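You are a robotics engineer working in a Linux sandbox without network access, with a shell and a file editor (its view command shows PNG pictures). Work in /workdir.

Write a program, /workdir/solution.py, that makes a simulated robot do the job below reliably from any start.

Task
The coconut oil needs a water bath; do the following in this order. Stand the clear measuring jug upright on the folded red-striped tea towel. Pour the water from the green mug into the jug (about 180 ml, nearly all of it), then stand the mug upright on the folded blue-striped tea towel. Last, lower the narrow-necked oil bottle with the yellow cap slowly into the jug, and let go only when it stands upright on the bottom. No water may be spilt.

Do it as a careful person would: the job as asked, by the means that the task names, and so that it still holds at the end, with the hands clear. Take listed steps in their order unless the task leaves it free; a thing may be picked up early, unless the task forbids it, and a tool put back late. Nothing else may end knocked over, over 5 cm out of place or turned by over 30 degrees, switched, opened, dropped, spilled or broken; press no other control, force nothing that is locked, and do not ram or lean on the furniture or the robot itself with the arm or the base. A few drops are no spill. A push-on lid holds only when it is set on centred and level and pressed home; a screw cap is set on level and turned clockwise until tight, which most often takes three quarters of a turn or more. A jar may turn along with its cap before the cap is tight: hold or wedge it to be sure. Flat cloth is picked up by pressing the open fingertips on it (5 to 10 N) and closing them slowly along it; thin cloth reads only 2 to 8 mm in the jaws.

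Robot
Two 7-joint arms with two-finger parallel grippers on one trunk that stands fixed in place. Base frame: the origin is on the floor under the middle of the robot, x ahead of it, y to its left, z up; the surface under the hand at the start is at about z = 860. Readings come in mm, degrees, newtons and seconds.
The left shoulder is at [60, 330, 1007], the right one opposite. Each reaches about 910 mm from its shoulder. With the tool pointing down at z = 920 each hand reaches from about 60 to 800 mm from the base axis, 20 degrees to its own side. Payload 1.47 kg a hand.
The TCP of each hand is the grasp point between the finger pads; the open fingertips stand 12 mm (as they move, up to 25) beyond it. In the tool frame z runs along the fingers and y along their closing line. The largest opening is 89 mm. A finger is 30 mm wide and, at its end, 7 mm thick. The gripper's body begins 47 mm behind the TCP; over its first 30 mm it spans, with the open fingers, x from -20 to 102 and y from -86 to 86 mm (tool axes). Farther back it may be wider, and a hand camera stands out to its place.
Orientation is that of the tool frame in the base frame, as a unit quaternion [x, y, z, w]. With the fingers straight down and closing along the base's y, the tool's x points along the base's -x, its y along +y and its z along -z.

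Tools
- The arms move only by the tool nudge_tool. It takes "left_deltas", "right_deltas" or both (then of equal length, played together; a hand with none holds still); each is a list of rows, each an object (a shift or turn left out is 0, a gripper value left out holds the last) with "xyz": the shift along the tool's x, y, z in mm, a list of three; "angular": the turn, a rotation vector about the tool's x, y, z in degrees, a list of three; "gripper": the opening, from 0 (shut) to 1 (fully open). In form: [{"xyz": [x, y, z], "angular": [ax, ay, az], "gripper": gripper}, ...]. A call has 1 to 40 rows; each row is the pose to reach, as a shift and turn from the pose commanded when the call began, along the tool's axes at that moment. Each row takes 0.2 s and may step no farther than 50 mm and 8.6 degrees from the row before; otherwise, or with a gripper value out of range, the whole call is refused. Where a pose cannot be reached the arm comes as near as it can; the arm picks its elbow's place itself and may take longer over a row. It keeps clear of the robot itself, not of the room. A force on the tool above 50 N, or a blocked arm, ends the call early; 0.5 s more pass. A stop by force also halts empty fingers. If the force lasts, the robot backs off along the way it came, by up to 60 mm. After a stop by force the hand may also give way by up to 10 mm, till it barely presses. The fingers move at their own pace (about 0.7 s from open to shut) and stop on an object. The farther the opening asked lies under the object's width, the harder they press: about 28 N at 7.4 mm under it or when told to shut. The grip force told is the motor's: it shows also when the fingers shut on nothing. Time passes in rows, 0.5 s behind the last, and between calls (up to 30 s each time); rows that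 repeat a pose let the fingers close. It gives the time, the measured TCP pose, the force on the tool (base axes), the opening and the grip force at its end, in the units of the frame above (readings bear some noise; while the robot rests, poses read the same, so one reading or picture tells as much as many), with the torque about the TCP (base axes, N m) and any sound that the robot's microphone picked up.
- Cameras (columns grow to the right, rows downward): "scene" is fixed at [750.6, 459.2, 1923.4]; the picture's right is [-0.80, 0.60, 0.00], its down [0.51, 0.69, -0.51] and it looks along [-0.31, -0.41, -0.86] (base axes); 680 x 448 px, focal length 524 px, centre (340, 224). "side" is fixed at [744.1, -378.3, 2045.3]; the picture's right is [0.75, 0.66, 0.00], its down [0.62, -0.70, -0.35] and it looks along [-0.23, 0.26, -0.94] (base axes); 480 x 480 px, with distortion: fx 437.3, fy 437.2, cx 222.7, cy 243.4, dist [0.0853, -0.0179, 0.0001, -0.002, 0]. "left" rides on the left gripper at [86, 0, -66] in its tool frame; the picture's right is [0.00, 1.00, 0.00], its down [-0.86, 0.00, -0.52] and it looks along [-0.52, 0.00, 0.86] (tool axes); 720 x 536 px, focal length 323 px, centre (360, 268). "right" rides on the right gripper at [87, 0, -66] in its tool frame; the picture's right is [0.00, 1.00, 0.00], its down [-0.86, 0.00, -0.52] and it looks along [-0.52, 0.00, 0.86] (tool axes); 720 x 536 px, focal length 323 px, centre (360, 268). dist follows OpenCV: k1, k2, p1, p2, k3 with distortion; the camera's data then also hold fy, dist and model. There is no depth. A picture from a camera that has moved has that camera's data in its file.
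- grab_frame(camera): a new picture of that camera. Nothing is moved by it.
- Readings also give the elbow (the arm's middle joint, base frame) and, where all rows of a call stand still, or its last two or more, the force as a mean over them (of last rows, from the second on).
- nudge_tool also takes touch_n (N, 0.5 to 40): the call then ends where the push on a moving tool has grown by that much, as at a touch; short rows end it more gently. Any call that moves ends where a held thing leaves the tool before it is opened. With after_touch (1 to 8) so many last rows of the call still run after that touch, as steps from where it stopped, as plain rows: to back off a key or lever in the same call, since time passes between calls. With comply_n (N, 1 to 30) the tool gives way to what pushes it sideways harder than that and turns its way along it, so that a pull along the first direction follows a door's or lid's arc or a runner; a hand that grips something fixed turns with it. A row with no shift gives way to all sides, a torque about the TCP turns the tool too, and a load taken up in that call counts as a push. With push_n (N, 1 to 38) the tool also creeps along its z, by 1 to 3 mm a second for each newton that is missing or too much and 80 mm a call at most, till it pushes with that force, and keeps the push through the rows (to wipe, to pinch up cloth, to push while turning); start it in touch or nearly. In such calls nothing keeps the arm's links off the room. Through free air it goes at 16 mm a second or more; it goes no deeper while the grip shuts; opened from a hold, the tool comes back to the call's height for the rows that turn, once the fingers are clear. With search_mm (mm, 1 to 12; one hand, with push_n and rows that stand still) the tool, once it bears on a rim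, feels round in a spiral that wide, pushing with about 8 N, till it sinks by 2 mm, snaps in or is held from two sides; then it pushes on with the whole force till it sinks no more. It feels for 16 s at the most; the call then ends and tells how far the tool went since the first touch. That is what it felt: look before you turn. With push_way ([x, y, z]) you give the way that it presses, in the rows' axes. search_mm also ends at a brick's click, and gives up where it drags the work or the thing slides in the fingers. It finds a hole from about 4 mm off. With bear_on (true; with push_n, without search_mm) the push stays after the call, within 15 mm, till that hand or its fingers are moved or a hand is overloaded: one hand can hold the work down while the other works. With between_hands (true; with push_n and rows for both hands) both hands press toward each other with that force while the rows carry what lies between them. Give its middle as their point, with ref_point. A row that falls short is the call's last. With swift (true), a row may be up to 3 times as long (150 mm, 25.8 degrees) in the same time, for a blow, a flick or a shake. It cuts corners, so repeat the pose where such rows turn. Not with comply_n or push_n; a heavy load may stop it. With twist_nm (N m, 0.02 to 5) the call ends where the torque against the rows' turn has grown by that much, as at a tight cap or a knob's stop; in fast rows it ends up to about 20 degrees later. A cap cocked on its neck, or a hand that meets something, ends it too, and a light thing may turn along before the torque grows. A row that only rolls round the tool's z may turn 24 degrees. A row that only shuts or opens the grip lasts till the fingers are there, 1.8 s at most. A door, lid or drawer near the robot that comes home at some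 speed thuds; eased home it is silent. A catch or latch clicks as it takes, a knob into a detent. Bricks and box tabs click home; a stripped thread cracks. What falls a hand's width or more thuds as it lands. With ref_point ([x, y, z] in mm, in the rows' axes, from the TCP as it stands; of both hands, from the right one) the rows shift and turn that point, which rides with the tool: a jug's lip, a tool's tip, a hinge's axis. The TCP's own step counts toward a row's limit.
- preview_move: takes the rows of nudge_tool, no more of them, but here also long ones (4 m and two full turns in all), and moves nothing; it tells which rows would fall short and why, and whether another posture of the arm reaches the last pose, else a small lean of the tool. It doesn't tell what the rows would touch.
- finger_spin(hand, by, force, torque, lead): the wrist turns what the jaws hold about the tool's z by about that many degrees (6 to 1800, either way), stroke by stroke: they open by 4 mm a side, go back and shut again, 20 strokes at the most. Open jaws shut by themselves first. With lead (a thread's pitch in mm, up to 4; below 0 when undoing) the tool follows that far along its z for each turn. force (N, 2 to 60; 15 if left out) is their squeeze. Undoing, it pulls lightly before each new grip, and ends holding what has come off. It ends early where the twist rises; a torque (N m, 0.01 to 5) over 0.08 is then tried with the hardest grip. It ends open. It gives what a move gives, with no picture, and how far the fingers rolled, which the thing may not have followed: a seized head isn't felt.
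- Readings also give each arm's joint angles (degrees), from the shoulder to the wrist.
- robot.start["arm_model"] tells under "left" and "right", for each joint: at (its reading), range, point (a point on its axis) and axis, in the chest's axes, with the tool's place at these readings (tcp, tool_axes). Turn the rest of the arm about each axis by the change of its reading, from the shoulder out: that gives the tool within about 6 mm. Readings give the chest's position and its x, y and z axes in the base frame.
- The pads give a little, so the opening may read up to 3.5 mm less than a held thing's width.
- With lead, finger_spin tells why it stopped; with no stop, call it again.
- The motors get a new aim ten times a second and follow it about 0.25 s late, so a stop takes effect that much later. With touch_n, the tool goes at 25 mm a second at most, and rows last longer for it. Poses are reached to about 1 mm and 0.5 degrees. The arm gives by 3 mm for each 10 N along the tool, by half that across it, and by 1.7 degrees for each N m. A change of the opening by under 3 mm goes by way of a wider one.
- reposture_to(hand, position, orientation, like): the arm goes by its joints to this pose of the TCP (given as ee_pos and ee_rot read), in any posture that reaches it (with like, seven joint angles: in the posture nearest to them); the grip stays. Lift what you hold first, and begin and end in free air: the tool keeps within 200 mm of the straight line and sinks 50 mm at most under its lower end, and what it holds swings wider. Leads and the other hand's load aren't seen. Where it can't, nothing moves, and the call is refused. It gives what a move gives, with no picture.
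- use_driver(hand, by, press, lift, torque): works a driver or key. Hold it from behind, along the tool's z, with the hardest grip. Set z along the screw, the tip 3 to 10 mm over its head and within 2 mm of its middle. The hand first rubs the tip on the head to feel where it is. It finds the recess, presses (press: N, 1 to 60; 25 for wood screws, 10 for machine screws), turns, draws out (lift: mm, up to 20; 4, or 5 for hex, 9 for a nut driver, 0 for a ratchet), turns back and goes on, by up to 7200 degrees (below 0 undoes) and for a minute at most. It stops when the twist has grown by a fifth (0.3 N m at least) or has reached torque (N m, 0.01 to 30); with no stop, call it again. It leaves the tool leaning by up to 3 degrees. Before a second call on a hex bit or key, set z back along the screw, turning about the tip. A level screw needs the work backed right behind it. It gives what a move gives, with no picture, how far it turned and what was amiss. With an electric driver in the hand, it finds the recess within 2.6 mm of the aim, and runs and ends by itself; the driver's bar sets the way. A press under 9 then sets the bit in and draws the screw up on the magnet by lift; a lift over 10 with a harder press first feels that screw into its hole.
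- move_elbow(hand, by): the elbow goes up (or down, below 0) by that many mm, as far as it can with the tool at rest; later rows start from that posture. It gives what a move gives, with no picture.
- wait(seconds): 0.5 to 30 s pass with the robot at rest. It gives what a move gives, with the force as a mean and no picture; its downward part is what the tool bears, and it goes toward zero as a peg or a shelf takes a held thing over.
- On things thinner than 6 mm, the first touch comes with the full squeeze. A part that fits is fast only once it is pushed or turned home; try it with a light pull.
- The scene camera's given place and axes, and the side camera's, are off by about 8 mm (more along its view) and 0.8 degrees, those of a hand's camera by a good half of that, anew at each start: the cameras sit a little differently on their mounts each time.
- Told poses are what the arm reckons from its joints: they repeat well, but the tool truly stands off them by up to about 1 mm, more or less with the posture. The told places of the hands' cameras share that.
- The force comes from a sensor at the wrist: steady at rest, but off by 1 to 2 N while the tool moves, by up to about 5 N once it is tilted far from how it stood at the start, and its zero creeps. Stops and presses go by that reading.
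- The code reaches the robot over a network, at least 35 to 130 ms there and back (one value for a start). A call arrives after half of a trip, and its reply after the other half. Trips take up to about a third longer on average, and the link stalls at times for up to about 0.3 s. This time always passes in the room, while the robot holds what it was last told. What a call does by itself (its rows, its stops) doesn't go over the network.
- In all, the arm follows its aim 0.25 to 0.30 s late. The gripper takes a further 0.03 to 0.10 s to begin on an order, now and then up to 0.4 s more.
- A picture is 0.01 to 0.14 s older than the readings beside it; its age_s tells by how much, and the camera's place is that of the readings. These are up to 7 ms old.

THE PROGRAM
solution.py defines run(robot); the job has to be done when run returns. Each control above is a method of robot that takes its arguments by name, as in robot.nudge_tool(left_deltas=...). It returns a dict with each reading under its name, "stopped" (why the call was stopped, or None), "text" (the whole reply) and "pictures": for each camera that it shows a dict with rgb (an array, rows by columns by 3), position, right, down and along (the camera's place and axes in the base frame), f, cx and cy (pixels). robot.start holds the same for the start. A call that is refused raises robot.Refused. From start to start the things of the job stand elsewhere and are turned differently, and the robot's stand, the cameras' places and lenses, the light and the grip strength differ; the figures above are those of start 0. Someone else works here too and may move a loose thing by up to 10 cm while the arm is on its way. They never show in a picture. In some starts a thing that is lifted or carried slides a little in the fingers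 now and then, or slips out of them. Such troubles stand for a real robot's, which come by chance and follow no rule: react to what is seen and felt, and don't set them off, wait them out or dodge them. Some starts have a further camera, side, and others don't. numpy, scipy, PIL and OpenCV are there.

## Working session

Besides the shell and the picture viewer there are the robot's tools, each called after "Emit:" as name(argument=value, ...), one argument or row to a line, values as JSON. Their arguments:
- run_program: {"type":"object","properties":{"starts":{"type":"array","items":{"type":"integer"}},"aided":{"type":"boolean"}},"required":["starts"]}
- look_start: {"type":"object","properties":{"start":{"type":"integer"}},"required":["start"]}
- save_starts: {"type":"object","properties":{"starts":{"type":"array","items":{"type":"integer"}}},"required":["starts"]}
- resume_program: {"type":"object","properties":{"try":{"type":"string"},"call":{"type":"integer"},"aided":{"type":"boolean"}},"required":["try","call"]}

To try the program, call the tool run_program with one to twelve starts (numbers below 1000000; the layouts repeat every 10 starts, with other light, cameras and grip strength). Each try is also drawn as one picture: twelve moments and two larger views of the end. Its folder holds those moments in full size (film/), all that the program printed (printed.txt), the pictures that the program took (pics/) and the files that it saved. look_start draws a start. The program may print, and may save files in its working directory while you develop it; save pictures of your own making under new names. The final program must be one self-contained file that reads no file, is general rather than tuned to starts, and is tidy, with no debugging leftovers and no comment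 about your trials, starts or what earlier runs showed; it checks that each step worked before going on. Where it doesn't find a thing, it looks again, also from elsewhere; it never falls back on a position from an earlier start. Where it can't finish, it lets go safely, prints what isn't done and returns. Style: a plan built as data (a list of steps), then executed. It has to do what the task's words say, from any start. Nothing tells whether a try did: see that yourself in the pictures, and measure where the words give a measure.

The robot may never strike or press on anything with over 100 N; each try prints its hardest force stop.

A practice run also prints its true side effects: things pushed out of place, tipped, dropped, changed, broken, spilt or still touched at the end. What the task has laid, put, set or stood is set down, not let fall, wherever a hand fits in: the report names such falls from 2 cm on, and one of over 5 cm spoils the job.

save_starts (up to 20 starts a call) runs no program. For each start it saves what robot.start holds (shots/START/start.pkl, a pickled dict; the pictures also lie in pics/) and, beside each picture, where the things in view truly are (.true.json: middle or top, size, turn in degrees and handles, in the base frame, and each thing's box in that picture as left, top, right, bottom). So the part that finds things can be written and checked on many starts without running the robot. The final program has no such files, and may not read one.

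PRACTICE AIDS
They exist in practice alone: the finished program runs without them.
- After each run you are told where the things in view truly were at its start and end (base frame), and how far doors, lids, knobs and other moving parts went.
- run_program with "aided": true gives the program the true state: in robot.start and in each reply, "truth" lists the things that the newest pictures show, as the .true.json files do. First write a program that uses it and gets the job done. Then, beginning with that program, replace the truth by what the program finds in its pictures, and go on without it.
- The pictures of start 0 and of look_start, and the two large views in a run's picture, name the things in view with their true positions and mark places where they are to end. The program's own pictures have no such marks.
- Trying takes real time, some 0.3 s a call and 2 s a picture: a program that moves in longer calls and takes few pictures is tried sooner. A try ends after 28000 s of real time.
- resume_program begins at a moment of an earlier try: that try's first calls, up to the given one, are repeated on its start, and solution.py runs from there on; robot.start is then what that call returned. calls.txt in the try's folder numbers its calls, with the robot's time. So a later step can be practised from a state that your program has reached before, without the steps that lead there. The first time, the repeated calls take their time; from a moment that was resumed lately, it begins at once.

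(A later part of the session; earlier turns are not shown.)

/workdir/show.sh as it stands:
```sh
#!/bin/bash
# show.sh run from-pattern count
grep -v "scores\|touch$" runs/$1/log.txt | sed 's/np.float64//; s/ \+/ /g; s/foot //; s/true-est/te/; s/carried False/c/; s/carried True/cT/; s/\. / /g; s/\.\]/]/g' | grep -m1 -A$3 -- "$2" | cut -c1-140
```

Emit:
run_program(
  starts=[10,11,12,13,14,15,16,17,18,19],
  aided=true,
)

```text
start 10: the program ran to its end; ended at 505 s after 316 calls; force stops 0; side effects: none; picture: runs/015_start10/film.png
truly, at the start (base frame, mm): measuring jug middle [462.0, 93.0, 932.0], turned 162.0 degrees; folded tea towel middle [390.0, -186.0, 868.0], turned -29.0 degrees; mug middle [536.0, -550.0, 907.0], turned -74.0 degrees; folded tea towel middle [513.0, 342.0, 868.0], turned 121.0 degrees; oil bottle middle [730.0, -147.0, 960.0], turned -86.0 degrees; jug top [476.0, 89.0, 864.0], turned 162.0 degrees
truly, at the end (base frame, mm): measuring jug middle [377.0, -181.0, 949.0], turned 162.0 degrees; folded tea towel middle [390.0, -188.0, 868.0], turned -29.0 degrees; mug middle [560.0, 259.0, 907.0], turned -22.0 degrees; folded tea towel middle [506.0, 382.0, 868.0], turned 121.0 degrees; oil bottle middle [730.0, -147.0, 960.0], turned -86.0 degrees; jug top [391.0, -186.0, 881.0], turned 162.0 degrees; grinder jar lid middle [830.0, 358.0, 1001.0], turned -142.0 degrees; grinder jar middle [809.0, 342.0, 921.0], turned -142.0 degrees; beater middle [830.0, 358.0, 896.0], turned to -0.0 degrees (shut 0.0, open 360.0); grinder speed dial middle [648.0, 690.0, 922.0], turned to 0.0 degrees (shut 0.0, open 120.0); aluminium pot lid middle [818.0, 49.0, 983.0], turned -90.0 degrees; drive coupler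 middle [750.0, 690.0, 1013.0], turned to 0.0 degrees (shut 0.0, open 360.0); aluminium pot middle [818.0, 52.0, 927.0], turned -90.0 degrees
truly, parts that move: beater turns from 0 (shut) to 360 (open) degrees: -0 at the start, -0 to -0 on the way, -0 at the end; grinder speed dial turns from 0 (shut) to 120 (open) degrees: 0 at the start, 0 to 0 on the way, 0 at the end; drive coupler turns from 0 (shut) to 360 (open) degrees: 0 at the start, 0 to 0 on the way, 0 at the end
pour the mug's water into the jug: the mug slid in the fingers
stand the mug on the blue towel: the mug has been moved
stand the mug on the blue towel: the mug slid in the fingers
stand the mug on the blue towel: the mug slipped out of the fingers
look for what is missing: the right hand did not arrive: out of reach
look for what is missing: the left hand did not arrive: out of reach
look for what is missing: the right hand did not arrive: out of reach
look for what is missing: the right hand did not arrive: out of reach
look for what is missing: the left hand did not arrive: out of reach
look for what is missing: the left hand did not arrive: out of reach
Not done: look for what is missing; stand the jug on the red towel; pour the mug's water into the jug; stand the mug on the blue towel; lower the bottle into the jug; take the hands clear and look it all over
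real 2164 cpu 43

start 11: the program ran to its end; ended at 371 s after 224 calls; force stops 0; side effects: none; picture: runs/015_start11/film.png
truly, at the start (base frame, mm): measuring jug middle [591.0, 88.0, 932.0], turned -91.0 degrees; folded tea towel middle [460.0, -182.0, 868.0], turned 94.0 degrees; mug middle [408.0, -505.0, 907.0], turned 140.0 degrees; folded tea towel middle [549.0, 308.0, 868.0], turned 151.0 degrees; oil bottle middle [659.0, -60.0, 960.0], turned -13.0 degrees; jug top [591.0, 103.0, 864.0], turned -91.0 degrees; oil bottle cap middle [659.0, -60.0, 1055.0], turned -13.0 degrees
truly, at the end (base frame, mm): measuring jug middle [457.0, -196.0, 949.0], turned -94.0 degrees; folded tea towel middle [460.0, -184.0, 868.0], turned 94.0 degrees; mug middle [531.0, 300.0, 924.0], turned -151.0 degrees; folded tea towel middle [548.0, 308.0, 868.0], turned 151.0 degrees; oil bottle middle [457.0, -181.0, 981.0], turned -14.0 degrees; jug top [458.0, -181.0, 881.0], turned -94.0 degrees; oil bottle cap middle [457.0, -181.0, 1076.0], turned -14.0 degrees
truly, parts that move: beater turns from 0 (shut) to 360 (open) degrees: -0 at the start, -0 to -0 on the way, -0 at the end; grinder speed dial turns from 0 (shut) to 120 (open) degrees: 0 at the start, 0 to 0 on the way, 0 at the end
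All is done.
real 1803 cpu 34

start 12: the program did not end by itself; ended at 77 s after 41 calls; force stops 0; side effects: none; picture: runs/015_start12/film.png
truly, at the start (base frame, mm): measuring jug middle [429.0, 136.0, 932.0], turned 88.0 degrees; folded tea towel middle [425.0, -177.0, 868.0], turned 179.0 degrees; mug middle [439.0, -470.0, 907.0], turned 109.0 degrees; folded tea towel middle [498.0, 428.0, 868.0], turned -39.0 degrees; oil bottle middle [730.0, -97.0, 960.0], turned -86.0 degrees; jug top [428.0, 121.0, 864.0], turned 88.0 degrees; oil bottle cap middle [730.0, -97.0, 1055.0], turned -86.0 degrees; tea cup middle [737.0, -212.0, 1068.0], turned -176.0 degrees; small dip bowl middle [625.0, -136.0, 879.0], turned -84.0 degrees
truly, at the end (base frame, mm): measuring jug middle [429.0, 136.0, 932.0], turned 88.0 degrees; folded tea towel middle [425.0, -177.0, 868.0], turned 179.0 degrees; mug middle [439.0, -470.0, 907.0], turned 109.0 degrees; folded tea towel middle [498.0, 428.0, 868.0], turned -39.0 degrees; oil bottle middle [730.0, -97.0, 960.0], turned -86.0 degrees; jug top [428.0, 121.0, 864.0], turned 88.0 degrees

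start 13: the program did not end by itself; ended at 77 s after 41 calls; force stops 0; side effects: none; picture: runs/015_start13/film.png
truly, at the start (base frame, mm): measuring jug middle [456.0, 135.0, 932.0], turned 166.0 degrees; folded tea towel middle [445.0, -191.0, 868.0], turned -20.0 degrees; mug middle [399.0, -518.0, 907.0], turned -115.0 degrees; folded tea towel middle [493.0, 360.0, 868.0], turned -13.0 degrees; oil bottle middle [730.0, -97.0, 960.0], turned -86.0 degrees; jug top [470.0, 132.0, 864.0], turned 166.0 degrees; oil bottle cap middle [730.0, -97.0, 1055.0], turned -86.0 degrees; tea cup middle [737.0, -212.0, 1068.0], turned -176.0 degrees; small dip bowl middle [625.0, -136.0, 879.0], turned -84.0 degrees
truly, at the end (base frame, mm): measuring jug middle [456.0, 135.0, 932.0], turned 166.0 degrees; folded tea towel middle [445.0, -191.0, 868.0], turned -20.0 degrees; mug middle [399.0, -518.0, 907.0], turned -115.0 degrees; folded tea towel middle [493.0, 360.0, 868.0], turned -13.0 degrees; oil bottle middle [730.0, -97.0, 960.0], turned -86.0 degrees; jug top [470.0, 132.0, 864.0], turned 166.0 degrees

start 14: the program did not end by itself; ended at 131 s after 76 calls; force stops 0; side effects: none; picture: runs/015_start14/film.png
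truly, at the start (base frame, mm): measuring jug middle [455.0, 134.0, 932.0], turned -166.0 degrees; folded tea towel middle [381.0, -67.0, 868.0], turned 77.0 degrees; mug middle [369.0, -459.0, 907.0], turned -133.0 degrees; folded tea towel middle [480.0, 357.0, 868.0], turned 144.0 degrees; oil bottle middle [564.0, -25.0, 960.0], turned -40.0 degrees; jug top [469.0, 138.0, 864.0], turned -166.0 degrees; oil bottle cap middle [564.0, -25.0, 1055.0], turned -40.0 degrees
truly, at the end (base frame, mm): measuring jug middle [368.0, -73.0, 949.0], turned -167.0 degrees; folded tea towel middle [381.0, -68.0, 868.0], turned 77.0 degrees; mug middle [369.0, -459.0, 907.0], turned -133.0 degrees; folded tea towel middle [480.0, 357.0, 868.0], turned 144.0 degrees; oil bottle middle [564.0, -25.0, 960.0], turned -40.0 degrees; jug top [382.0, -69.0, 881.0], turned -167.0 degrees
truly, parts that move: beater turns from 0 (shut) to 360 (open) degrees: -0 at the start, -0 to -0 on the way, -0 at the end

start 15: the program ran to its end; ended at 385 s after 231 calls; force stops 0; side effects: none; picture: runs/015_start15/film.png
truly, at the start (base frame, mm): measuring jug middle [385.0, 155.0, 932.0], turned 119.0 degrees; folded tea towel middle [433.0, -137.0, 868.0], turned 93.0 degrees; mug middle [533.0, -583.0, 907.0], turned -47.0 degrees; folded tea towel middle [439.0, 421.0, 868.0], turned 95.0 degrees; oil bottle middle [730.0, -97.0, 960.0], turned -86.0 degrees; jug top [392.0, 142.0, 864.0], turned 119.0 degrees; oil bottle cap middle [730.0, -97.0, 1055.0], turned -86.0 degrees; tea cup middle [737.0, -212.0, 1068.0], turned -176.0 degrees; small dip bowl middle [625.0, -136.0, 879.0], turned -84.0 degrees
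truly, at the end (base frame, mm): measuring jug middle [427.0, -121.0, 949.0], turned 116.0 degrees; folded tea towel middle [432.0, -138.0, 868.0], turned 93.0 degrees; mug middle [456.0, 413.0, 924.0], turned -21.0 degrees; folded tea towel middle [439.0, 421.0, 868.0], turned 95.0 degrees; oil bottle middle [431.0, -134.0, 981.0], turned -86.0 degrees; jug top [433.0, -134.0, 881.0], turned 116.0 degrees; oil bottle cap middle [431.0, -134.0, 1076.0], turned -86.0 degrees
truly, parts that move: grinder speed dial turns from 0 (shut) to 120 (open) degrees: 0 at the start, 0 to 0 on the way, 0 at the end; beater turns from 0 (shut) to 360 (open) degrees: -0 at the start, -0 to -0 on the way, -0 at the end; drive coupler turns from 0 (shut) to 360 (open) degrees: 0 at the start, 0 to 0 on the way, 0 at the end
All is done.
real 1837 cpu 37

start 16: the program ran to its end; ended at 386 s after 227 calls; force stops 0; side effects: none; picture: runs/015_start16/film.png
truly, at the start (base frame, mm): measuring jug middle [483.0, 80.0, 932.0], turned 160.0 degrees; folded tea towel middle [429.0, -170.0, 868.0], turned 23.0 degrees; mug middle [388.0, -476.0, 907.0], turned 55.0 degrees; folded tea towel middle [499.0, 366.0, 868.0], turned -92.0 degrees; oil bottle middle [730.0, -97.0, 960.0], turned -86.0 degrees; jug top [497.0, 75.0, 864.0], turned 160.0 degrees; tea cup middle [737.0, -212.0, 1068.0], turned -176.0 degrees; oil bottle cap middle [730.0, -97.0, 1055.0], turned -86.0 degrees
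truly, at the end (base frame, mm): measuring jug middle [416.0, -165.0, 949.0], turned 160.0 degrees; folded tea towel middle [429.0, -171.0, 868.0], turned 23.0 degrees; mug middle [517.0, 359.0, 924.0], turned -15.0 degrees; folded tea towel middle [500.0, 366.0, 868.0], turned -93.0 degrees; oil bottle middle [430.0, -173.0, 981.0], turned -86.0 degrees; jug top [430.0, -170.0, 881.0], turned 160.0 degrees; oil bottle cap middle [430.0, -173.0, 1076.0], turned -86.0 degrees
truly, parts that move: beater turns from 0 (shut) to 360 (open) degrees: -0 at the start, -0 to -0 on the way, -0 at the end; grinder speed dial turns from 0 (shut) to 120 (open) degrees: 0 at the start, 0 to 0 on the way, 0 at the end
All is done.
real 1824 cpu 35

start 17: the program ran to its end; ended at 478 s after 293 calls; force stops 0; side effects: none; picture: runs/015_start17/film.png
truly, at the start (base frame, mm): measuring jug middle [430.0, 103.0, 932.0], turned 127.0 degrees; folded tea towel middle [398.0, -182.0, 868.0], turned 45.0 degrees; mug middle [505.0, -499.0, 907.0], turned -104.0 degrees; folded tea towel middle [426.0, 333.0, 868.0], turned 175.0 degrees; oil bottle middle [730.0, -147.0, 960.0], turned -86.0 degrees; jug top [439.0, 91.0, 864.0], turned 127.0 degrees
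truly, at the end (base frame, mm): measuring jug middle [391.0, -168.0, 949.0], turned 126.0 degrees; folded tea towel middle [398.0, -183.0, 868.0], turned 45.0 degrees; mug middle [438.0, 347.0, 924.0], turned 39.0 degrees; folded tea towel middle [426.0, 333.0, 868.0], turned 175.0 degrees; oil bottle middle [401.0, -181.0, 981.0], turned -86.0 degrees; jug top [400.0, -180.0, 881.0], turned 126.0 degrees; oil bottle cap middle [401.0, -181.0, 1076.0], turned -86.0 degrees
truly, parts that move: beater turns from 0 (shut) to 360 (open) degrees: -0 at the start, -0 to -0 on the way, -0 at the end; grinder speed dial turns from 0 (shut) to 120 (open) degrees: 0 at the start, 0 to 0 on the way, 0 at the end
stand the mug on the blue towel: the right hand did not arrive: out of reach
look for what is missing: the right hand did not arrive: out of reach
look for what is missing: the right hand did not arrive: out of reach
look for what is missing: the right hand did not arrive: out of reach
look for what is missing: the right hand did not arrive: out of reach
look for what is missing: the right hand did not arrive: out of reach
All is done.
real 2166 cpu 37

start 18: the program ran to its end; ended at 399 s after 226 calls; force stops 0; side effects: none; picture: runs/015_start18/film.png
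truly, at the start (base frame, mm): measuring jug middle [369.0, 124.0, 932.0], turned 104.0 degrees; folded tea towel middle [370.0, -127.0, 868.0], turned 33.0 degrees; mug middle [361.0, -503.0, 907.0], turned -144.0 degrees; folded tea towel middle [419.0, 373.0, 868.0], turned 128.0 degrees; oil bottle middle [730.0, -97.0, 960.0], turned -86.0 degrees; jug top [373.0, 110.0, 864.0], turned 104.0 degrees; oil bottle cap middle [730.0, -97.0, 1055.0], turned -86.0 degrees; tea cup middle [737.0, -212.0, 1068.0], turned -176.0 degrees; small dip bowl middle [625.0, -136.0, 879.0], turned -84.0 degrees
truly, at the end (base frame, mm): measuring jug middle [368.0, -112.0, 949.0], turned 105.0 degrees; folded tea towel middle [369.0, -127.0, 868.0], turned 33.0 degrees; mug middle [432.0, 367.0, 924.0], turned -19.0 degrees; folded tea towel middle [419.0, 373.0, 868.0], turned 128.0 degrees; oil bottle middle [373.0, -126.0, 981.0], turned -86.0 degrees; jug top [372.0, -126.0, 881.0], turned 105.0 degrees; oil bottle cap middle [373.0, -126.0, 1076.0], turned -86.0 degrees
truly, parts that move: beater turns from 0 (shut) to 360 (open) degrees: -0 at the start, -0 to -0 on the way, -0 at the end; grinder speed dial turns from 0 (shut) to 120 (open) degrees: 0 at the start, 0 to 0 on the way, 0 at the end
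solution.py:1455: RuntimeWarning: invalid value encountered in arcsin
  return f"{a[:3, 3]} az {bearing(np.cross(a[:3,1],UP)):.0f} pitch {np.degrees(np.arcsin(-a[2, 2])):.0f}"
All is done.
real 1776 cpu 36

start 19: the program ran to its end; ended at 439 s after 268 calls; force stops 0; side effects: none; picture: runs/015_start19/film.png
truly, at the start (base frame, mm): measuring jug middle [421.0, 171.0, 932.0], turned 99.0 degrees; folded tea towel middle [446.0, -94.0, 868.0], turned -156.0 degrees; mug middle [503.0, -416.0, 907.0], turned -22.0 degrees; folded tea towel middle [500.0, 401.0, 868.0], turned -137.0 degrees; oil bottle middle [602.0, 40.0, 960.0], turned 21.0 degrees; jug top [423.0, 157.0, 864.0], turned 99.0 degrees; oil bottle cap middle [602.0, 40.0, 1055.0], turned 21.0 degrees
truly, at the end (base frame, mm): measuring jug middle [441.0, -80.0, 949.0], turned 107.0 degrees; folded tea towel middle [447.0, -94.0, 868.0], turned -156.0 degrees; mug middle [502.0, 397.0, 924.0], turned 50.0 degrees; folded tea towel middle [500.0, 400.0, 868.0], turned -137.0 degrees; oil bottle middle [448.0, -94.0, 981.0], turned 21.0 degrees; jug top [445.0, -94.0, 881.0], turned 107.0 degrees; oil bottle cap middle [448.0, -94.0, 1076.0], turned 21.0 degrees
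truly, parts that move: beater turns from 0 (shut) to 360 (open) degrees: -0 at the start, -0 to -0 on the way, -0 at the end
stand the jug on the red towel: the jug has been moved
stand the mug on the blue towel: the blue towel has been moved
All is done.
real 1904 cpu 39
```

```bash
cd /workdir; for s in 12 13 14; do echo == $s; ls runs/015_start$s; cat runs/015_start$s/printed.txt | tail -5; tail -8 runs/015_start$s/log.txt | cut -c1-200; tail -3 runs/015_start$s/calls.txt | cut -c1-250; done; free -m; nproc
```

```text
== 12
calls.txt
film
film.png
log.txt
pics
printed.txt
solution.py
[62s #40 v16] spot jug [427.6 121.6 860. ] yaw 0 0.79 ERR [-0.9  0.6  0. ]
[62s #40 v16] scores 0.56 0.13 
[62s #40 v16] handle jug [427.6 121.6 860. ] yaw 88 ERR [-0.9  0.6  0. ] yaw 0
[62s #40 v16] spot mug [ 445.3 -486.4  860. ] yaw 0 0.70 ERR [0.1 1.6 0. ]
[62s #40 v16] scores 0.33 0.03 
[62s #40 v16] handle mug [ 445.3 -486.4  860. ] yaw 110 ERR [0.1 1.6 0. ] yaw 0
[62s #40 v16] spot bottle [729.5 -97.9 860. ] yaw 0 0.69 ERR [-0.5 -0.9  0. ]
[62s #40 v16] STEP stand the jug on the red towel 
39 59.8 s grab_frame
40 61.9 s nudge_tool
41 76.7 s nudge_tool
== 13
calls.txt
film
film.png
log.txt
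pics
printed.txt
solution.py
[62s #40 v16] spot jug [469.4 133.4 860. ] yaw 0 0.71 ERR [-1.2  2.   0. ]
[62s #40 v16] scores 0.63 0.06 
[62s #40 v16] handle jug [469.4 133.4 860. ] yaw 166 ERR [-1.2  2.   0. ] yaw 0
[62s #40 v16] spot mug [ 405.7 -500.9  860. ] yaw 0 0.70 ERR [-1.3 -0.1  0. ]
[62s #40 v16] scores 0.36 0.02 
[62s #40 v16] handle mug [ 405.7 -500.9  860. ] yaw -115 ERR [-1.3 -0.1  0. ] yaw -0
[62s #40 v16] spot bottle [729.8 -96.3 860. ] yaw 0 0.60 ERR [-0.2  0.7  0. ]
[62s #40 v16] STEP stand the jug on the red towel 
39 59.7 s grab_frame
40 61.7 s nudge_tool
41 76.9 s nudge_tool
== 14
calls.txt
film
film.png
log.txt
pics
printed.txt
solution.py
   STOP #67 stopped in row 8 (left hand): touch
[119s #68 v26] carried True 6.00 jug foot [382. -71. 878.] tilt 0 | true-est [ 0.9  0.6 -1.2] tilt 0 
[120s #70 v27] grip jug foot [382. -71. 879.] tilt 0 | true-est [ 0.9  0.6 -2.2] tilt 0 0.52 (np.float64(2.0000000000001115), np.float64(1.863982813811869e-15)) 
[120s #70 v27] down 1.68 True 
[126s #75 v29] spot jug [380.9 -69.5 877. ] yaw 0 0.64 ERR [-1.7  0.2  0. ]
[126s #75 v29] scores 0.39 0.13 
[126s #75 v29] handle jug [380.9 -69.5 877. ] yaw -168 ERR [-1.7  0.2  0. ] yaw -1
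[126s #75 v29] STEP pour the mug's water into the jug 
74 126.0 s grab_frame
75 126.2 s grab_frame
76 131.2 s nudge_tool
               total        used        free      shared  buff/cache   available
Mem:            3984         337        3590          13         277        3647
Swap:              0           0           0
2
```

```bash
cd /workdir && ./show.sh 015_start10 "STEP pour" 200 | grep -v "handle\|towel red"
```

```text
[132s #79 v29] STEP pour the mug's water into the jug 
[148s #87 v31] spot mug [ 531.7 -532.2 860 ] yaw 0 0.74 ERR [ 0.9 -0.5 0 ]
[148s #87 v31] spot jug [ 393.8 -186 877 ] yaw 0 0.69 ERR [ 2.6 -0.4 0 ]
[148s #87 v31] spot mug [ 531.8 -532.2 860 ] yaw 0 0.74 ERR [ 1 -0.5 0 ]
[148s #87 v31] spot bottle [ 730.6 -146.9 860 ] yaw 0 0.77 ERR [0.6 0.1 0 ]
[148s #87 v31] towel blue [650 292 877] yaw 0 0.09 ERR [137 -50 18]
[148s #87 v31] grasp right mug 16 7.74 [ 531.7 -532.2 932.6] az 106 pitch 55 ((180.0), 80, 26.0) 
[158s #92 v32] spot mug [ 531.5 -532.1 860 ] yaw 0 0.55 ERR [ 0.7 -0.4 0 ]
[161s #94 v33] spot mug [ 530.5 -531 860 ] yaw 0 0.53 ERR [-0.3 0.7 0 ]
[168s #97 v33] closed 77.10 28.3 [ 0.1 1.1 -0.3] [-0.1 0 0 ] 
[170s #98 v33] c 77.40 mug [ 531 -531 884] tilt 0 | te [ -1.3 4.2 -23.7] tilt 0 
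[170s #99 v34] grip mug [ 530 -527 861] tilt 0 | te [-0.3 0.4 -0.9] tilt 0 0.94 ((22.984333603650484), np.float64(0.24066302108459373)) 
[172s #100 v34] c 77.40 mug [ 530 -531 862] tilt 0 | te [-0.4 0.1 -1.5] tilt 0 
[175s #102 v34] c 77.40 mug [ 531 -531 862] tilt 0 | te [-0.8 -0.4 -1.1] tilt 0 
[179s #105 v34] cT 77.40 mug [ 531 -531 862] tilt 0 | te [-0.8 0.4 -1 ] tilt 0 
[182s #107 v34] c 77.40 mug [ 531 -531 862] tilt 0 | te [-0.8 0.5 -1.1] tilt 0 
[183s #109 v35] grip mug [ 531 -532 861] tilt 0 | te [-0.9 0.9 -0.7] tilt 0 0.94 ((23.31022613930278), np.float64(0.07043385030566388)) 
[183s #109 v35] down 1.14 True 
>>> pour the mug's water into the jug: the mug slid in the fingers
 NOTE #114 right hand out of reach, approached as far as the arm can row 2 (row 2: the arm is stretched; short by 7.0 mm and 0.0 degrees)
[191s #114 v35] STEP look for what is missing 
[209s #128 v39] spot mug [ 531.4 -531.3 860 ] yaw 0 0.74 ERR [ 1.6 -0.6 0 ]
[209s #128 v39] STEP pour the mug's water into the jug 
[213s #132 v41] spot mug [ 531.2 -530.9 860 ] yaw 0 0.74 ERR [ 1.4 -0.2 0 ]
[213s #132 v41] spot jug [ 393 -185.9 877 ] yaw 0 0.69 ERR [ 1.8 -0.3 0 ]
[213s #132 v41] spot mug [ 531.3 -531 860 ] yaw 0 0.74 ERR [ 1.5 -0.3 0 ]
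[213s #132 v41] spot bottle [ 730 -146.5 860 ] yaw 0 0.76 ERR [0 0.5 0 ]
[213s #132 v41] towel blue [650 298 877] yaw 0 0.09 ERR [137 -44 18]
[213s #132 v41] grasp right mug 16 7.72 [ 531.2 -530.9 932.6] az 106 pitch 55 ((180.0), 80, 26.0) 
[224s #137 v42] spot mug [ 531.3 -531.3 860 ] yaw 0 0.55 ERR [ 1.5 -0.6 0 ]
[226s #139 v43] spot mug [ 529.7 -530.1 860 ] yaw 0 0.53 ERR [-0.1 0.6 0 ]
[233s #142 v43] closed 77.10 28.4 [-0.3 2 -0.3] [-0.2 0 0 ] 
[235s #143 v43] c 77.10 mug [ 529 -531 885] tilt 0 | te [ 0.3 -1.1 -0.3] tilt 0 
[235s #144 v44] grip mug [ 529 -531 885] tilt 0 | te [ 0.3 -1.1 -0.4] tilt 0 0.93 ((0.09028385052098985), np.float64(0.28107667983150963)) 
[235s #146 v46] spot jug [ 392.5 -185.5 877 ] yaw 0 0.67 ERR [1.3 0.1 0 ]
[235s #146 v46] spot bottle [ 732 -149.2 860 ] yaw 0 0.73 ERR [ 2 -2.2 0 ]
[235s #146 v46] towel blue [635 295 877] yaw 84 0.11 ERR [122 -47 18]
[235s #146 v46] spot jug [ 392.5 -185.5 877 ] yaw 0 0.67 ERR [1.3 0.1 0 ]
[235s #146 v46] carry 7.53 ((180.0), 80, 26.0) 907.00 
[240s #147 v46] c 77.10 mug [ 455 -382 1053] tilt 0 | te [ 0.4 -0.4 -0.5] tilt 1 
[240s #148 v47] grip mug [ 455 -381 1053] tilt 1 | te [-0.6 -0.1 -0.2] tilt 1 0.93 ((0.5083652059916065), np.float64(0.5576837333483201)) 
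[243s #149 v47] c 77.10 mug [ 383 -240 1052] tilt 0 | te [ 0.1 -0.7 -0 ] tilt 1 
[243s #151 v49] spot jug [ 392.2 -187.6 877 ] yaw 0 0.60 ERR [ 0.9 -2 0 ]
[243s #152 v50] grip mug [ 383 -240 1052] tilt 0 | te [ 0.2 -0.1 0.2] tilt 1 0.91 ((1.4341052413574784), np.float64(1.2351118579843297)) 
[245s #153 v50] c 77.10 mug [ 383 -242 1049] tilt 0 | te [ 0.6 -0.3 0.5] tilt 1 
[250s #155 v50] c 77.10 mug [ 375 -284 1063] tilt 30 | te [ 0.3 0.6 -0.4] tilt 31 
[250s #156 v51] grip mug [ 375 -284 1063] tilt 30 | te [ 0.3 0.8 -0.6] tilt 31 0.95 ((1.5258624606018039), np.float64(0.8922458049726582)) 
[250s #157 v52] spot jug [ 392.6 -185.1 877 ] yaw 0 0.72 ERR [1.3 0.5 0 ]
[252s #158 v52] c 77.10 mug [ 376 -281 1063] tilt 30 | te [ 0.7 0.2 -0.6] tilt 31 
[255s #159 v52] c 77.10 mug [ 376 -278 1115] tilt 108 | te [ 0.6 -0.5 -0.8] tilt 108 
[256s #161 v53] grip mug [ 376 -278 1113] tilt 107 | te [ 0.7 0.1 -0.4] tilt 108 0.96 ((1.330881184380637), np.float64(2.0327600875444243)) 
[264s #163 v53] c 77.10 mug [ 383 -241 1074] tilt 1 | te [ 0.4 2.4 -0.1] tilt 2 
[267s #164 v53] poured [(192.66055045871562)] 
[267s #165 v54] grip mug [ 384 -238 1074] tilt 2 | te [0 0.1 0.2] tilt 2 0.91 ((0.4617871956265408), np.float64(2.889991677046229)) 
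[271s #166 v54] c 77.10 mug [ 453 -382 907] tilt 0 | te [ 0.8 0.5 -0.8] tilt 0 
[271s #166 v54] STEP stand the mug on the blue towel 
[271s #167 v55] grip mug [ 453 -383 907] tilt 1 | te [ 0.9 -0.1 0 ] tilt 0 0.95 ((0.28836387430083343), np.float64(2.4940258499066403)) 
[271s #167 v55] carry inf (0, -135) 907.27 
[271s #167 v55] carry 10.71 (11, 45) 1047.00 
[279s #168 v55] c 77.10 mug [ 498 34 1049] tilt 0 | te [-0.4 0.9 -7.1] tilt 4 
[279s #169 v56] grip mug [ 495 38 1044] tilt 4 | te [ 0.4 0.6 -1.1] tilt 4 0.94 ((4.599266952091852), np.float64(6.799934188197235)) 
[280s #170 v56] c 77.10 mug [ 497 36 1044] tilt 0 | te [ 0.4 -0.2 -1 ] tilt 0 
[290s #172 v56] c 77.10 mug [496 35 870] tilt 0 | te [ 0.3 -0.1 -0.6] tilt 1 
[294s #175 v56] cT 77.10 mug [496 34 861] tilt 0 | te [-0 -0 -1] tilt 1 
[297s #177 v56] c 77.10 mug [497 35 861] tilt 0 | te [-0.3 -0.1 -1 ] tilt 1 
[298s #179 v57] grip mug [497 34 861] tilt 0 | te [-0.4 0.1 -0.7] tilt 1 0.94 ((4.915483721911422), np.float64(6.783731491174856)) 
[298s #179 v57] down 1.14 True 
[316s #190 v59] spot mug [497.4 34.8 860 ] yaw 0 0.74 ERR [0.3 0.2 0 ]
[316s #190 v59] spot jug [ 391.2 -184.3 877 ] yaw 0 0.67 ERR [-0.1 1.3 0 ]
[316s #190 v59] spot mug [497 34.9 860 ] yaw 0 0.74 ERR [-0.1 0.3 0 ]
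[316s #190 v59] spot bottle [ 732.2 -143.4 860 ] yaw 0 0.67 ERR [2.2 3.6 0 ]
[316s #190 v59] towel blue [512 328 877] yaw 30 0.70 ERR [ -1 -14 18]
[316s #190 v59] grasp left mug 16 1.53 [497.4 34.8 919 ] az 126 pitch 90 (0, 0) 
[325s #195 v60] spot mug [497.4 34 860 ] yaw 0 0.67 ERR [ 0.3 -0.6 0 ]
 TRUTH #197 mug [497.1 34.6 860 ] -> [522.4 -53.2 860 ] yaw -55.0 -> -56.0 tilt 0
[330s #198 v61] spot mug [522.4 -53.5 860 ] yaw 0 0.83 ERR [ 0 -0.3 0 ]
>>> stand the mug on the blue towel: the mug has been moved
[333s #200 v61] STEP stand the mug on the blue towel 
[346s #208 v63] spot mug [522.7 -52.8 860 ] yaw 0 0.75 ERR [0.4 0.4 0 ]
[346s #208 v63] spot jug [ 391.7 -184.2 877 ] yaw 0 0.70 ERR [0.5 1.4 0 ]
[346s #208 v63] spot mug [522.7 -52.8 860 ] yaw 0 0.75 ERR [0.4 0.4 0 ]
[346s #208 v63] spot bottle [ 731.3 -145.4 860 ] yaw 0 0.68 ERR [1.3 1.6 0 ]
[346s #208 v63] towel blue [509 343 877] yaw 30 0.72 ERR [-4 1 18]
[346s #208 v63] grasp right mug 16 4.04 [522.7 -52.8 932.6] az -56 pitch 55 (0, 90) 
[355s #213 v64] spot mug [521.8 -53.2 860 ] yaw 0 0.80 ERR [-0.6 0.1 0 ]
[358s #215 v65] spot mug [523.5 -55.6 860 ] yaw 0 0.74 ERR [ 1.1 -2.4 0 ]
[364s #218 v65] closed 77.10 27.8 [0.1 1 0.6] [-0.1 0.1 -0.1] 
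[366s #219 v65] c 77.40 mug [522 -56 884] tilt 0 | te [ -1.4 1.2 -24 ] tilt 0 
[366s #220 v66] grip mug [521 -54 862] tilt 1 | te [-0.1 -0.5 -1.5] tilt 0 0.97 ((22.810023963521804), np.float64(0.783786465443069)) 
[368s #221 v66] c 77.40 mug [525 -56 862] tilt 0 | te [ 0.7 -0.4 -2 ] tilt 0 
[371s #223 v66] c 77.40 mug [523 -56 862] tilt 0 | te [ 0.9 -0.9 -1.8] tilt 1 
[375s #226 v66] cT 77.40 mug [523 -56 862] tilt 0 | te [ 0.8 -0.7 -1.8] tilt 1 
[377s #228 v66] c 77.40 mug [523 -56 862] tilt 0 | te [ 0.2 -0.9 -1.8] tilt 1 
[379s #230 v67] grip mug [523 -56 863] tilt 0 | te [-0.1 -0.7 -2.2] tilt 1 0.97 ((22.466021162275368), np.float64(1.1364919364484305)) 
[379s #230 v67] down 2.57 True 
>>> stand the mug on the blue towel: the mug slid in the fingers
[387s #235 v67] STEP look for what is missing 
[403s #247 v71] spot mug [523.6 -55.2 860 ] yaw 0 0.71 ERR [0.5 0.3 0 ]
[403s #247 v71] STEP stand the mug on the blue towel 
[413s #255 v73] spot mug [523.2 -54.7 860 ] yaw 0 0.74 ERR [0.1 0.8 0 ]
[413s #255 v73] spot jug [ 391.5 -184.4 877 ] yaw 0 0.69 ERR [0.2 1.2 0 ]
[413s #255 v73] spot mug [523.4 -54.8 860 ] yaw 0 0.74 ERR [0.3 0.7 0 ]
[413s #255 v73] spot bottle [ 730.6 -143.6 860 ] yaw 0 0.61 ERR [0.6 3.4 0 ]
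[413s #255 v73] towel blue [509 343 877] yaw 30 0.73 ERR [-4 1 18]
[413s #255 v73] grasp right mug 16 4.25 [523.2 -54.7 932.6] az -54 pitch 55 (0, 90) 
[422s #260 v74] spot mug [522.8 -55.5 860 ] yaw 0 0.80 ERR [-0.3 -0.1 0 ]
[426s #263 v75] spot mug [524.8 -57.6 860 ] yaw 0 0.73 ERR [ 1.7 -2.1 0 ]
[433s #266 v75] closed 77.10 28.3 [0.5 1.3 0.8] [-0.1 0.1 -0.1] 
[435s #267 v75] c 77.10 mug [526 -58 885] tilt 0 | te [-2.8 2.6 -0.1] tilt 0 
[435s #268 v76] grip mug [525 -57 885] tilt 2 | te [-1.1 0.2 -0.7] tilt 0 0.98 ((3.767953901564932), np.float64(1.9656346024186633)) 
[435s #270 v78] spot jug [ 392.6 -183.8 877 ] yaw 0 0.48 ERR [1.4 1.8 0 ]
[435s #270 v78] spot bottle [ 595.8 -281.8 860 ] yaw 0 0.00 ERR [-134.2 -134.8 0 ]
[435s #270 v78] towel blue [509 349 877] yaw 30 0.77 ERR [-4 7 18]
[435s #270 v78] carry 5.52 (0, 90) 907.00 
 TRUTH #271 blue [513 342 859] -> [506 382 859] yaw 121.0 -> 121.0 tilt 0
 STOP #271 stopped in row 28 (right hand): the held thing left the tool; the commanded pose is now the measured one
[443s #272 v78] cT 0.00 mug [510 334 906] tilt 0 | te [ 34.5 -86.1 -46.3] tilt 0 
>>> stand the mug on the blue towel: the mug slipped out of the fingers
 NOTE #274 right hand out of reach, approached as far as the arm can row 5 (row 5: the arm is stretched; short by 11.0 mm and 0.0 degrees)
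[446s #274 v78] STEP look for what is missing 
 NOTE #281 right hand out of reach, approached as far as the arm can row 1 (row 1: the arm is stretched; short by 9.0 mm and 0.0 degrees)
>>> look for what is missing: the right hand did not arrive: out of reach
 NOTE #283 right hand out of reach, approached as far as the arm can row 2 (row 2: the arm is stretched; short by 12.0 mm and 0.0 degrees)
[458s #283 v80] STEP look for what is missing 
 NOTE #284 left hand out of reach, approached as far as the arm can row 9 (row 9: the arm would meet the other arm; short by 27.0 mm and 7.0
>>> look for what is missing: the left hand did not arrive: out of reach
 NOTE #286 right hand out of reach, approached as far as the arm can row 1 (row 1: the arm would meet the other arm; short by 7.0 mm and 0.0
[462s #286 v80] STEP look for what is missing 
 NOTE #295 right hand out of reach, approached as far as the arm can row 1 (row 1: the arm is stretched; short by 4.0 mm and 0.0 degrees)
>>> look for what is missing: the right hand did not arrive: out of reach
 NOTE #297 right hand out of reach, approached as far as the arm can row 2 (row 2: the arm is stretched; short by 14.0 mm and 0.0 degrees)
[479s #297 v82] STEP look for what is missing 
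 NOTE #306 right hand out of reach, approached as far as the arm can row 1 (row 1: the arm is stretched; short by 5.0 mm and 0.0 degrees)
>>> look for what is missing: the right hand did not arrive: out of reach
 NOTE #308 right hand out of reach, approached as far as the arm can row 2 (row 2: the arm is stretched; short by 14.0 mm and 0.0 degrees)
[497s #308 v84] STEP look for what is missing 
 NOTE #309 left hand out of reach, approached as far as the arm can row 8 (row 8: the arm would meet the other arm; short by 29.0 mm and 8.0
>>> look for what is missing: the left hand did not arrive: out of reach
 NOTE #311 right hand out of reach, approached as far as the arm can row 1 (row 1: the arm would meet the other arm; short by 7.0 mm and 0.0
[501s #311 v84] STEP look for what is missing 
 NOTE #312 left hand out of reach, approached as far as the arm can row 1 (row 1: the arm would meet the other arm; short by 7.0 mm and 2.0 
>>> look for what is missing: the left hand did not arrive: out of reach
 NOTE #314 right hand out of reach, approached as far as the arm can row 1 (row 1: the arm would meet the other arm; short by 7.0 mm and 0.0
 NOTE #316 right hand out of reach, approached as far as the arm can row 1 (row 1: the arm would meet the other arm; short by 7.0 mm and 0.0
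>>> Not done: look for what is missing; stand the jug on the red towel; pour the mug's water into the jug; stand the mug on the blue towel; 
>>> real 2164 cpu 43
```

View /workdir/runs/015_start10/film.png

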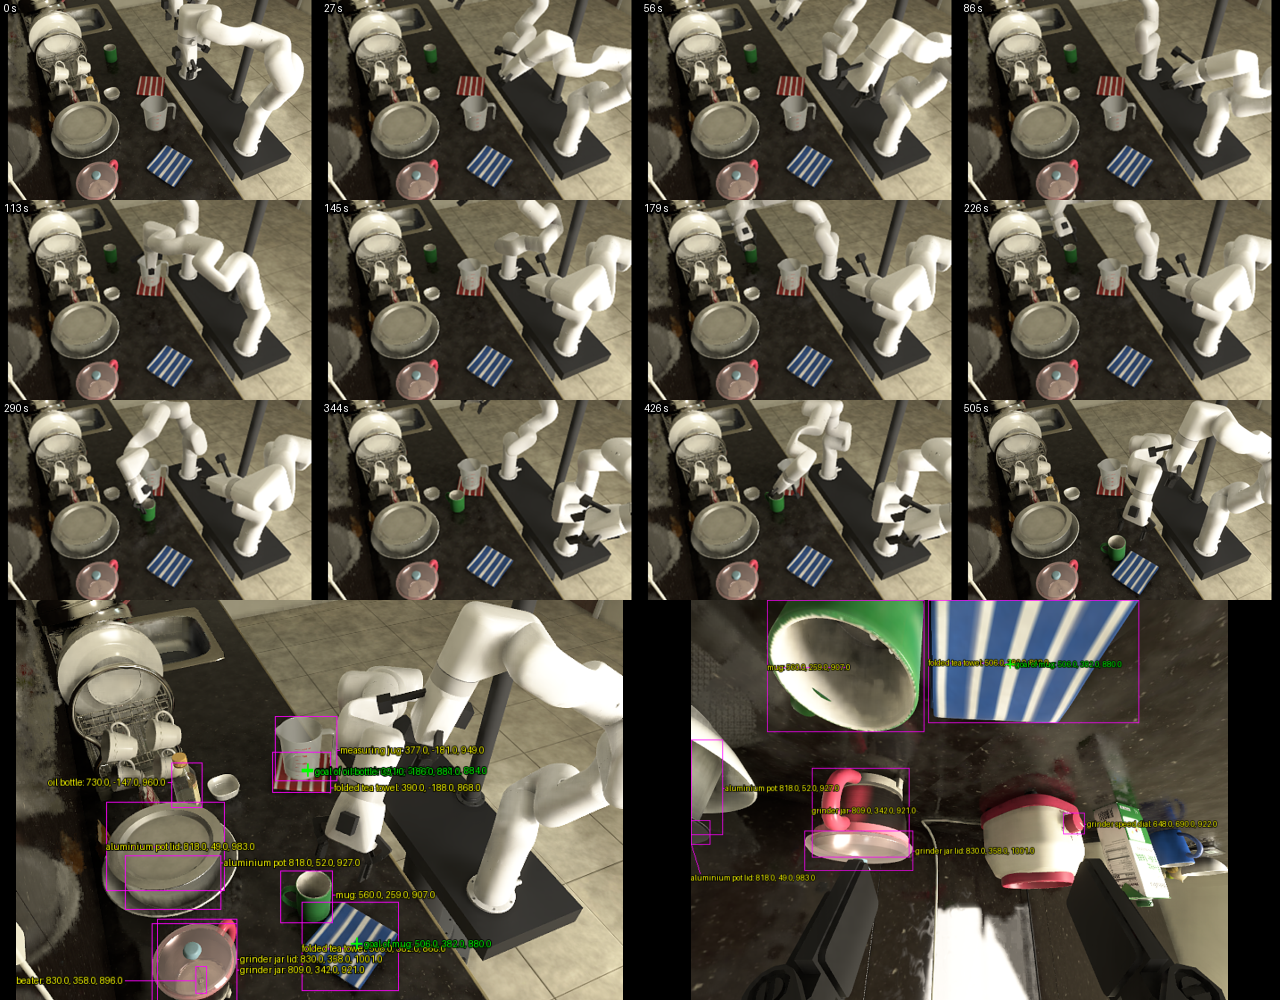

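```bash
cd /workdir && ./show.sh 015_start17 "STEP stand the mug" 70 | grep -v "handle\|towel red\|spot jug\|spot bottle"; ls runs/015_start10/pics | tail -30 | tr '\n' ' '; cat mont.py
```

```text
[212s #121 v44] STEP stand the mug on the blue towel 
[212s #122 v45] grip mug [ 470 -384 905] tilt 0 | te [-0.3 -1.8 -0 ] tilt 1 0.89 ((1.0081288116998959), np.float64(4.60588496849476)) 
[212s #122 v45] carry inf (0, -135) 907.00 
[212s #122 v45] carry 10.37 (7, 45) 1047.00 
[219s #123 v45] c 78.00 mug [ 505 0 1046] tilt 0 | te [ 0.5 -1.4 0.3] tilt 1 
[219s #124 v46] grip mug [ 506 0 1047] tilt 0 | te [ 0.3 -1.3 -0.1] tilt 1 0.88 ((0.6702673022580681), np.float64(4.530821181746303)) 
[221s #125 v46] c 78.00 mug [ 506 0 1047] tilt 0 | te [ 0.3 -1.2 -0.3] tilt 1 
[230s #127 v46] c 78.00 mug [505 -1 870] tilt 1 | te [ 0.9 -0.8 -0.5] tilt 1 
[235s #130 v46] cT 78.00 mug [505 -0 861] tilt 0 | te [ 0.2 -1 -0.6] tilt 1 
[238s #132 v46] c 78.00 mug [505 -0 861] tilt 0 | te [ 1.1 -1.1 -0.5] tilt 1 
[239s #134 v47] grip mug [505 -1 861] tilt 1 | te [ 1.4 -1.2 -0.3] tilt 1 0.83 ((1.3509065644593867), np.float64(3.719816117693263)) 
[239s #134 v47] down 0.52 True 
[257s #145 v49] spot mug [506.6 0.5 860 ] yaw 0 0.76 ERR [0.5 1.5 0 ]
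[257s #145 v49] spot mug [506.7 0.6 860 ] yaw 0 0.76 ERR [0.6 1.6 0 ]
[257s #145 v49] towel blue [425 337 877] yaw 84 0.75 ERR [-1 4 18]
[257s #145 v49] grasp right mug 16 2.46 [506.6 0.5 932.6] az -34 pitch 55 (0, 45) 
[268s #150 v50] spot mug [507.1 0.7 860 ] yaw 0 0.77 ERR [1 1.7 0 ]
[270s #152 v51] spot mug [508.5 0.3 860 ] yaw 0 0.75 ERR [2.4 1.3 0 ]
[277s #155 v51] closed 77.70 27.8 [-0.3 -0.2 -0.3] [ 0 -0 -0] 
[279s #156 v51] c 77.70 mug [508 1 885] tilt 0 | te [-1.1 -1.1 0.2] tilt 0 
[279s #157 v52] grip mug [508 1 885] tilt 1 | te [-1.3 -1 0.4] tilt 0 0.96 ((0.47737049226897044), np.float64(0.5329047099716498)) 
[279s #159 v54] towel blue [425 337 877] yaw 84 0.80 ERR [-1 4 18]
[279s #159 v54] carry 1.81 (0, 45) 907.00 
[284s #160 v54] c 77.70 mug [424 335 906] tilt 0 | te [-0.6 -1.8 0.6] tilt 1 
[284s #161 v55] grip mug [425 335 906] tilt 1 | te [-0.6 -1.8 0.5] tilt 1 0.94 ((0.2580851749482912), np.float64(0.06010260019086681)) 
[284s #163 v57] towel blue [422 337 877] yaw 84 0.56 ERR [-4 4 18]
[287s #164 v57] c 77.70 mug [424 336 906] tilt 0 | te [-0.5 -1.9 0.3] tilt 0 
[290s #166 v57] c 77.70 mug [424 336 887] tilt 0 | te [-0.1 -2 -0.2] tilt 1 
[295s #169 v57] cT 77.70 mug [424 337 876] tilt 0 | te [-0.3 -1.1 0.2] tilt 0 
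[298s #171 v57] c 77.70 mug [424 337 876] tilt 0 | te [-0.5 -1.2 0.3] tilt 0 
[299s #173 v58] grip mug [424 337 876] tilt 1 | te [-0.5 -1.2 0.5] tilt 0 0.94 ((0.5490129601175118), np.float64(0.7053315078788881)) 
[299s #173 v58] down -0.81 True 
 NOTE #176 right hand out of reach, approached as far as the arm can row 3 (row 3: the arm is stretched; short by 20.0 mm and 0.0 degrees)
>>> stand the mug on the blue towel: the right hand did not arrive: out of reach
 NOTE #178 right hand out of reach, approached as far as the arm can row 2 (row 2: the arm is stretched; short by 15.0 mm and 0.0 degrees)
[307s #178 v58] STEP look for what is missing 
 NOTE #187 right hand out of reach, approached as far as the arm can row 1 (row 1: the arm is stretched; short by 5.0 mm and 0.0 degrees)
>>> look for what is missing: the right hand did not arrive: out of reach
 NOTE #189 right hand out of reach, approached as far as the arm can row 2 (row 2: the arm is stretched; short by 15.0 mm and 0.0 degrees)
[323s #189 v60] STEP look for what is missing 
 NOTE #198 right hand out of reach, approached as far as the arm can row 2 (row 2: the arm is stretched; short by 15.0 mm and 0.0 degrees)
>>> look for what is missing: the right hand did not arrive: out of reach
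 NOTE #200 right hand out of reach, approached as far as the arm can row 2 (row 2: the arm is stretched; short by 15.0 mm and 0.0 degrees)
[340s #200 v62] STEP look for what is missing 
 NOTE #207 right hand out of reach, approached as far as the arm can row 2 (row 2: the arm is stretched; short by 11.0 mm and 0.0 degrees)
>>> look for what is missing: the right hand did not arrive: out of reach
 NOTE #209 right hand out of reach, approached as far as the arm can row 1 (row 1: the arm is stretched; short by 4.0 mm and 0.0 degrees)
[350s #209 v64] STEP look for what is missing 
 NOTE #218 right hand out of reach, approached as far as the arm can row 2 (row 2: the arm is stretched; short by 9.0 mm and 0.0 degrees)
>>> look for what is missing: the right hand did not arrive: out of reach
 NOTE #220 right hand out of reach, approached as far as the arm can row 1 (row 1: the arm is stretched; short by 4.0 mm and 0.0 degrees)
[367s #220 v66] STEP look for what is missing 
 NOTE #229 right hand out of reach, approached as far as the arm can row 2 (row 2: the arm is stretched; short by 5.0 mm and 0.0 degrees)
>>> look for what is missing: the right hand did not arrive: out of reach
 NOTE #231 right hand out of reach, approached as far as the arm can row 1 (row 1: the arm is stretched; short by 4.0 mm and 0.0 degrees)
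[383s #231 v68] STEP look for what is missing 
 NOTE #238 right hand out of reach, approached as far as the arm can row 3 (row 3: the arm is stretched; short by 5.0 mm and 0.0 degrees)
[404s #246 v72] spot mug [424.6 336.5 877 ] yaw 0 0.67 ERR [1.4 1.4 0 ]
[404s #246 v72] STEP lower the bottle into the jug 
281_right.json 281_right.png 284_right.json 284_right.png 291_left.json 291_left.png 292_right.json 292_right.png 297_right.json 297_right.png 301_right.json 301_right.png 306_right.json 306_right.png 307_left.json 307_left.png 308_right.json 308_right.png 314_left.json 314_left.png 319_left.json 319_left.png 329_left.json 329_left.png 334_left.json 334_left.png 341_left.json 341_left.png 345_left.json 345_left.png import sys, cv2, numpy as np
def mont(files, cols, out, w=None, labels=None):
    ims=[cv2.imread(f) if isinstance(f,str) else f for f in files]
    if w: ims=[cv2.resize(i,(w,int(i.shape[0]*w/i.shape[1])),interpolation=cv2.INTER_AREA if w<i.shape[1] else cv2.INTER_CUBIC) for i in ims]
    H=max(i.shape[0] for i in ims); W=max(i.shape[1] for i in ims)
    rows=(len(ims)+cols-1)//cols
    o=np.zeros((rows*H,cols*W,3),np.uint8)
    for k,i in enumerate(ims):
        r,c=divmod(k,cols); o[r*H:r*H+i.shape[0],c*W:c*W+i.shape[1]]=i
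        l=labels[k] if labels else (files[k][-34:] if isinstance(files[k],str) else '')
        cv2.putText(o,l,(c*W+4,r*H+14),0,0.45,(0,255,255),1)
    cv2.imwrite(out,o)
if __name__=='__main__':
    mont(sys.argv[4:],int(sys.argv[2]),sys.argv[1],int(sys.argv[3]) or None)
```

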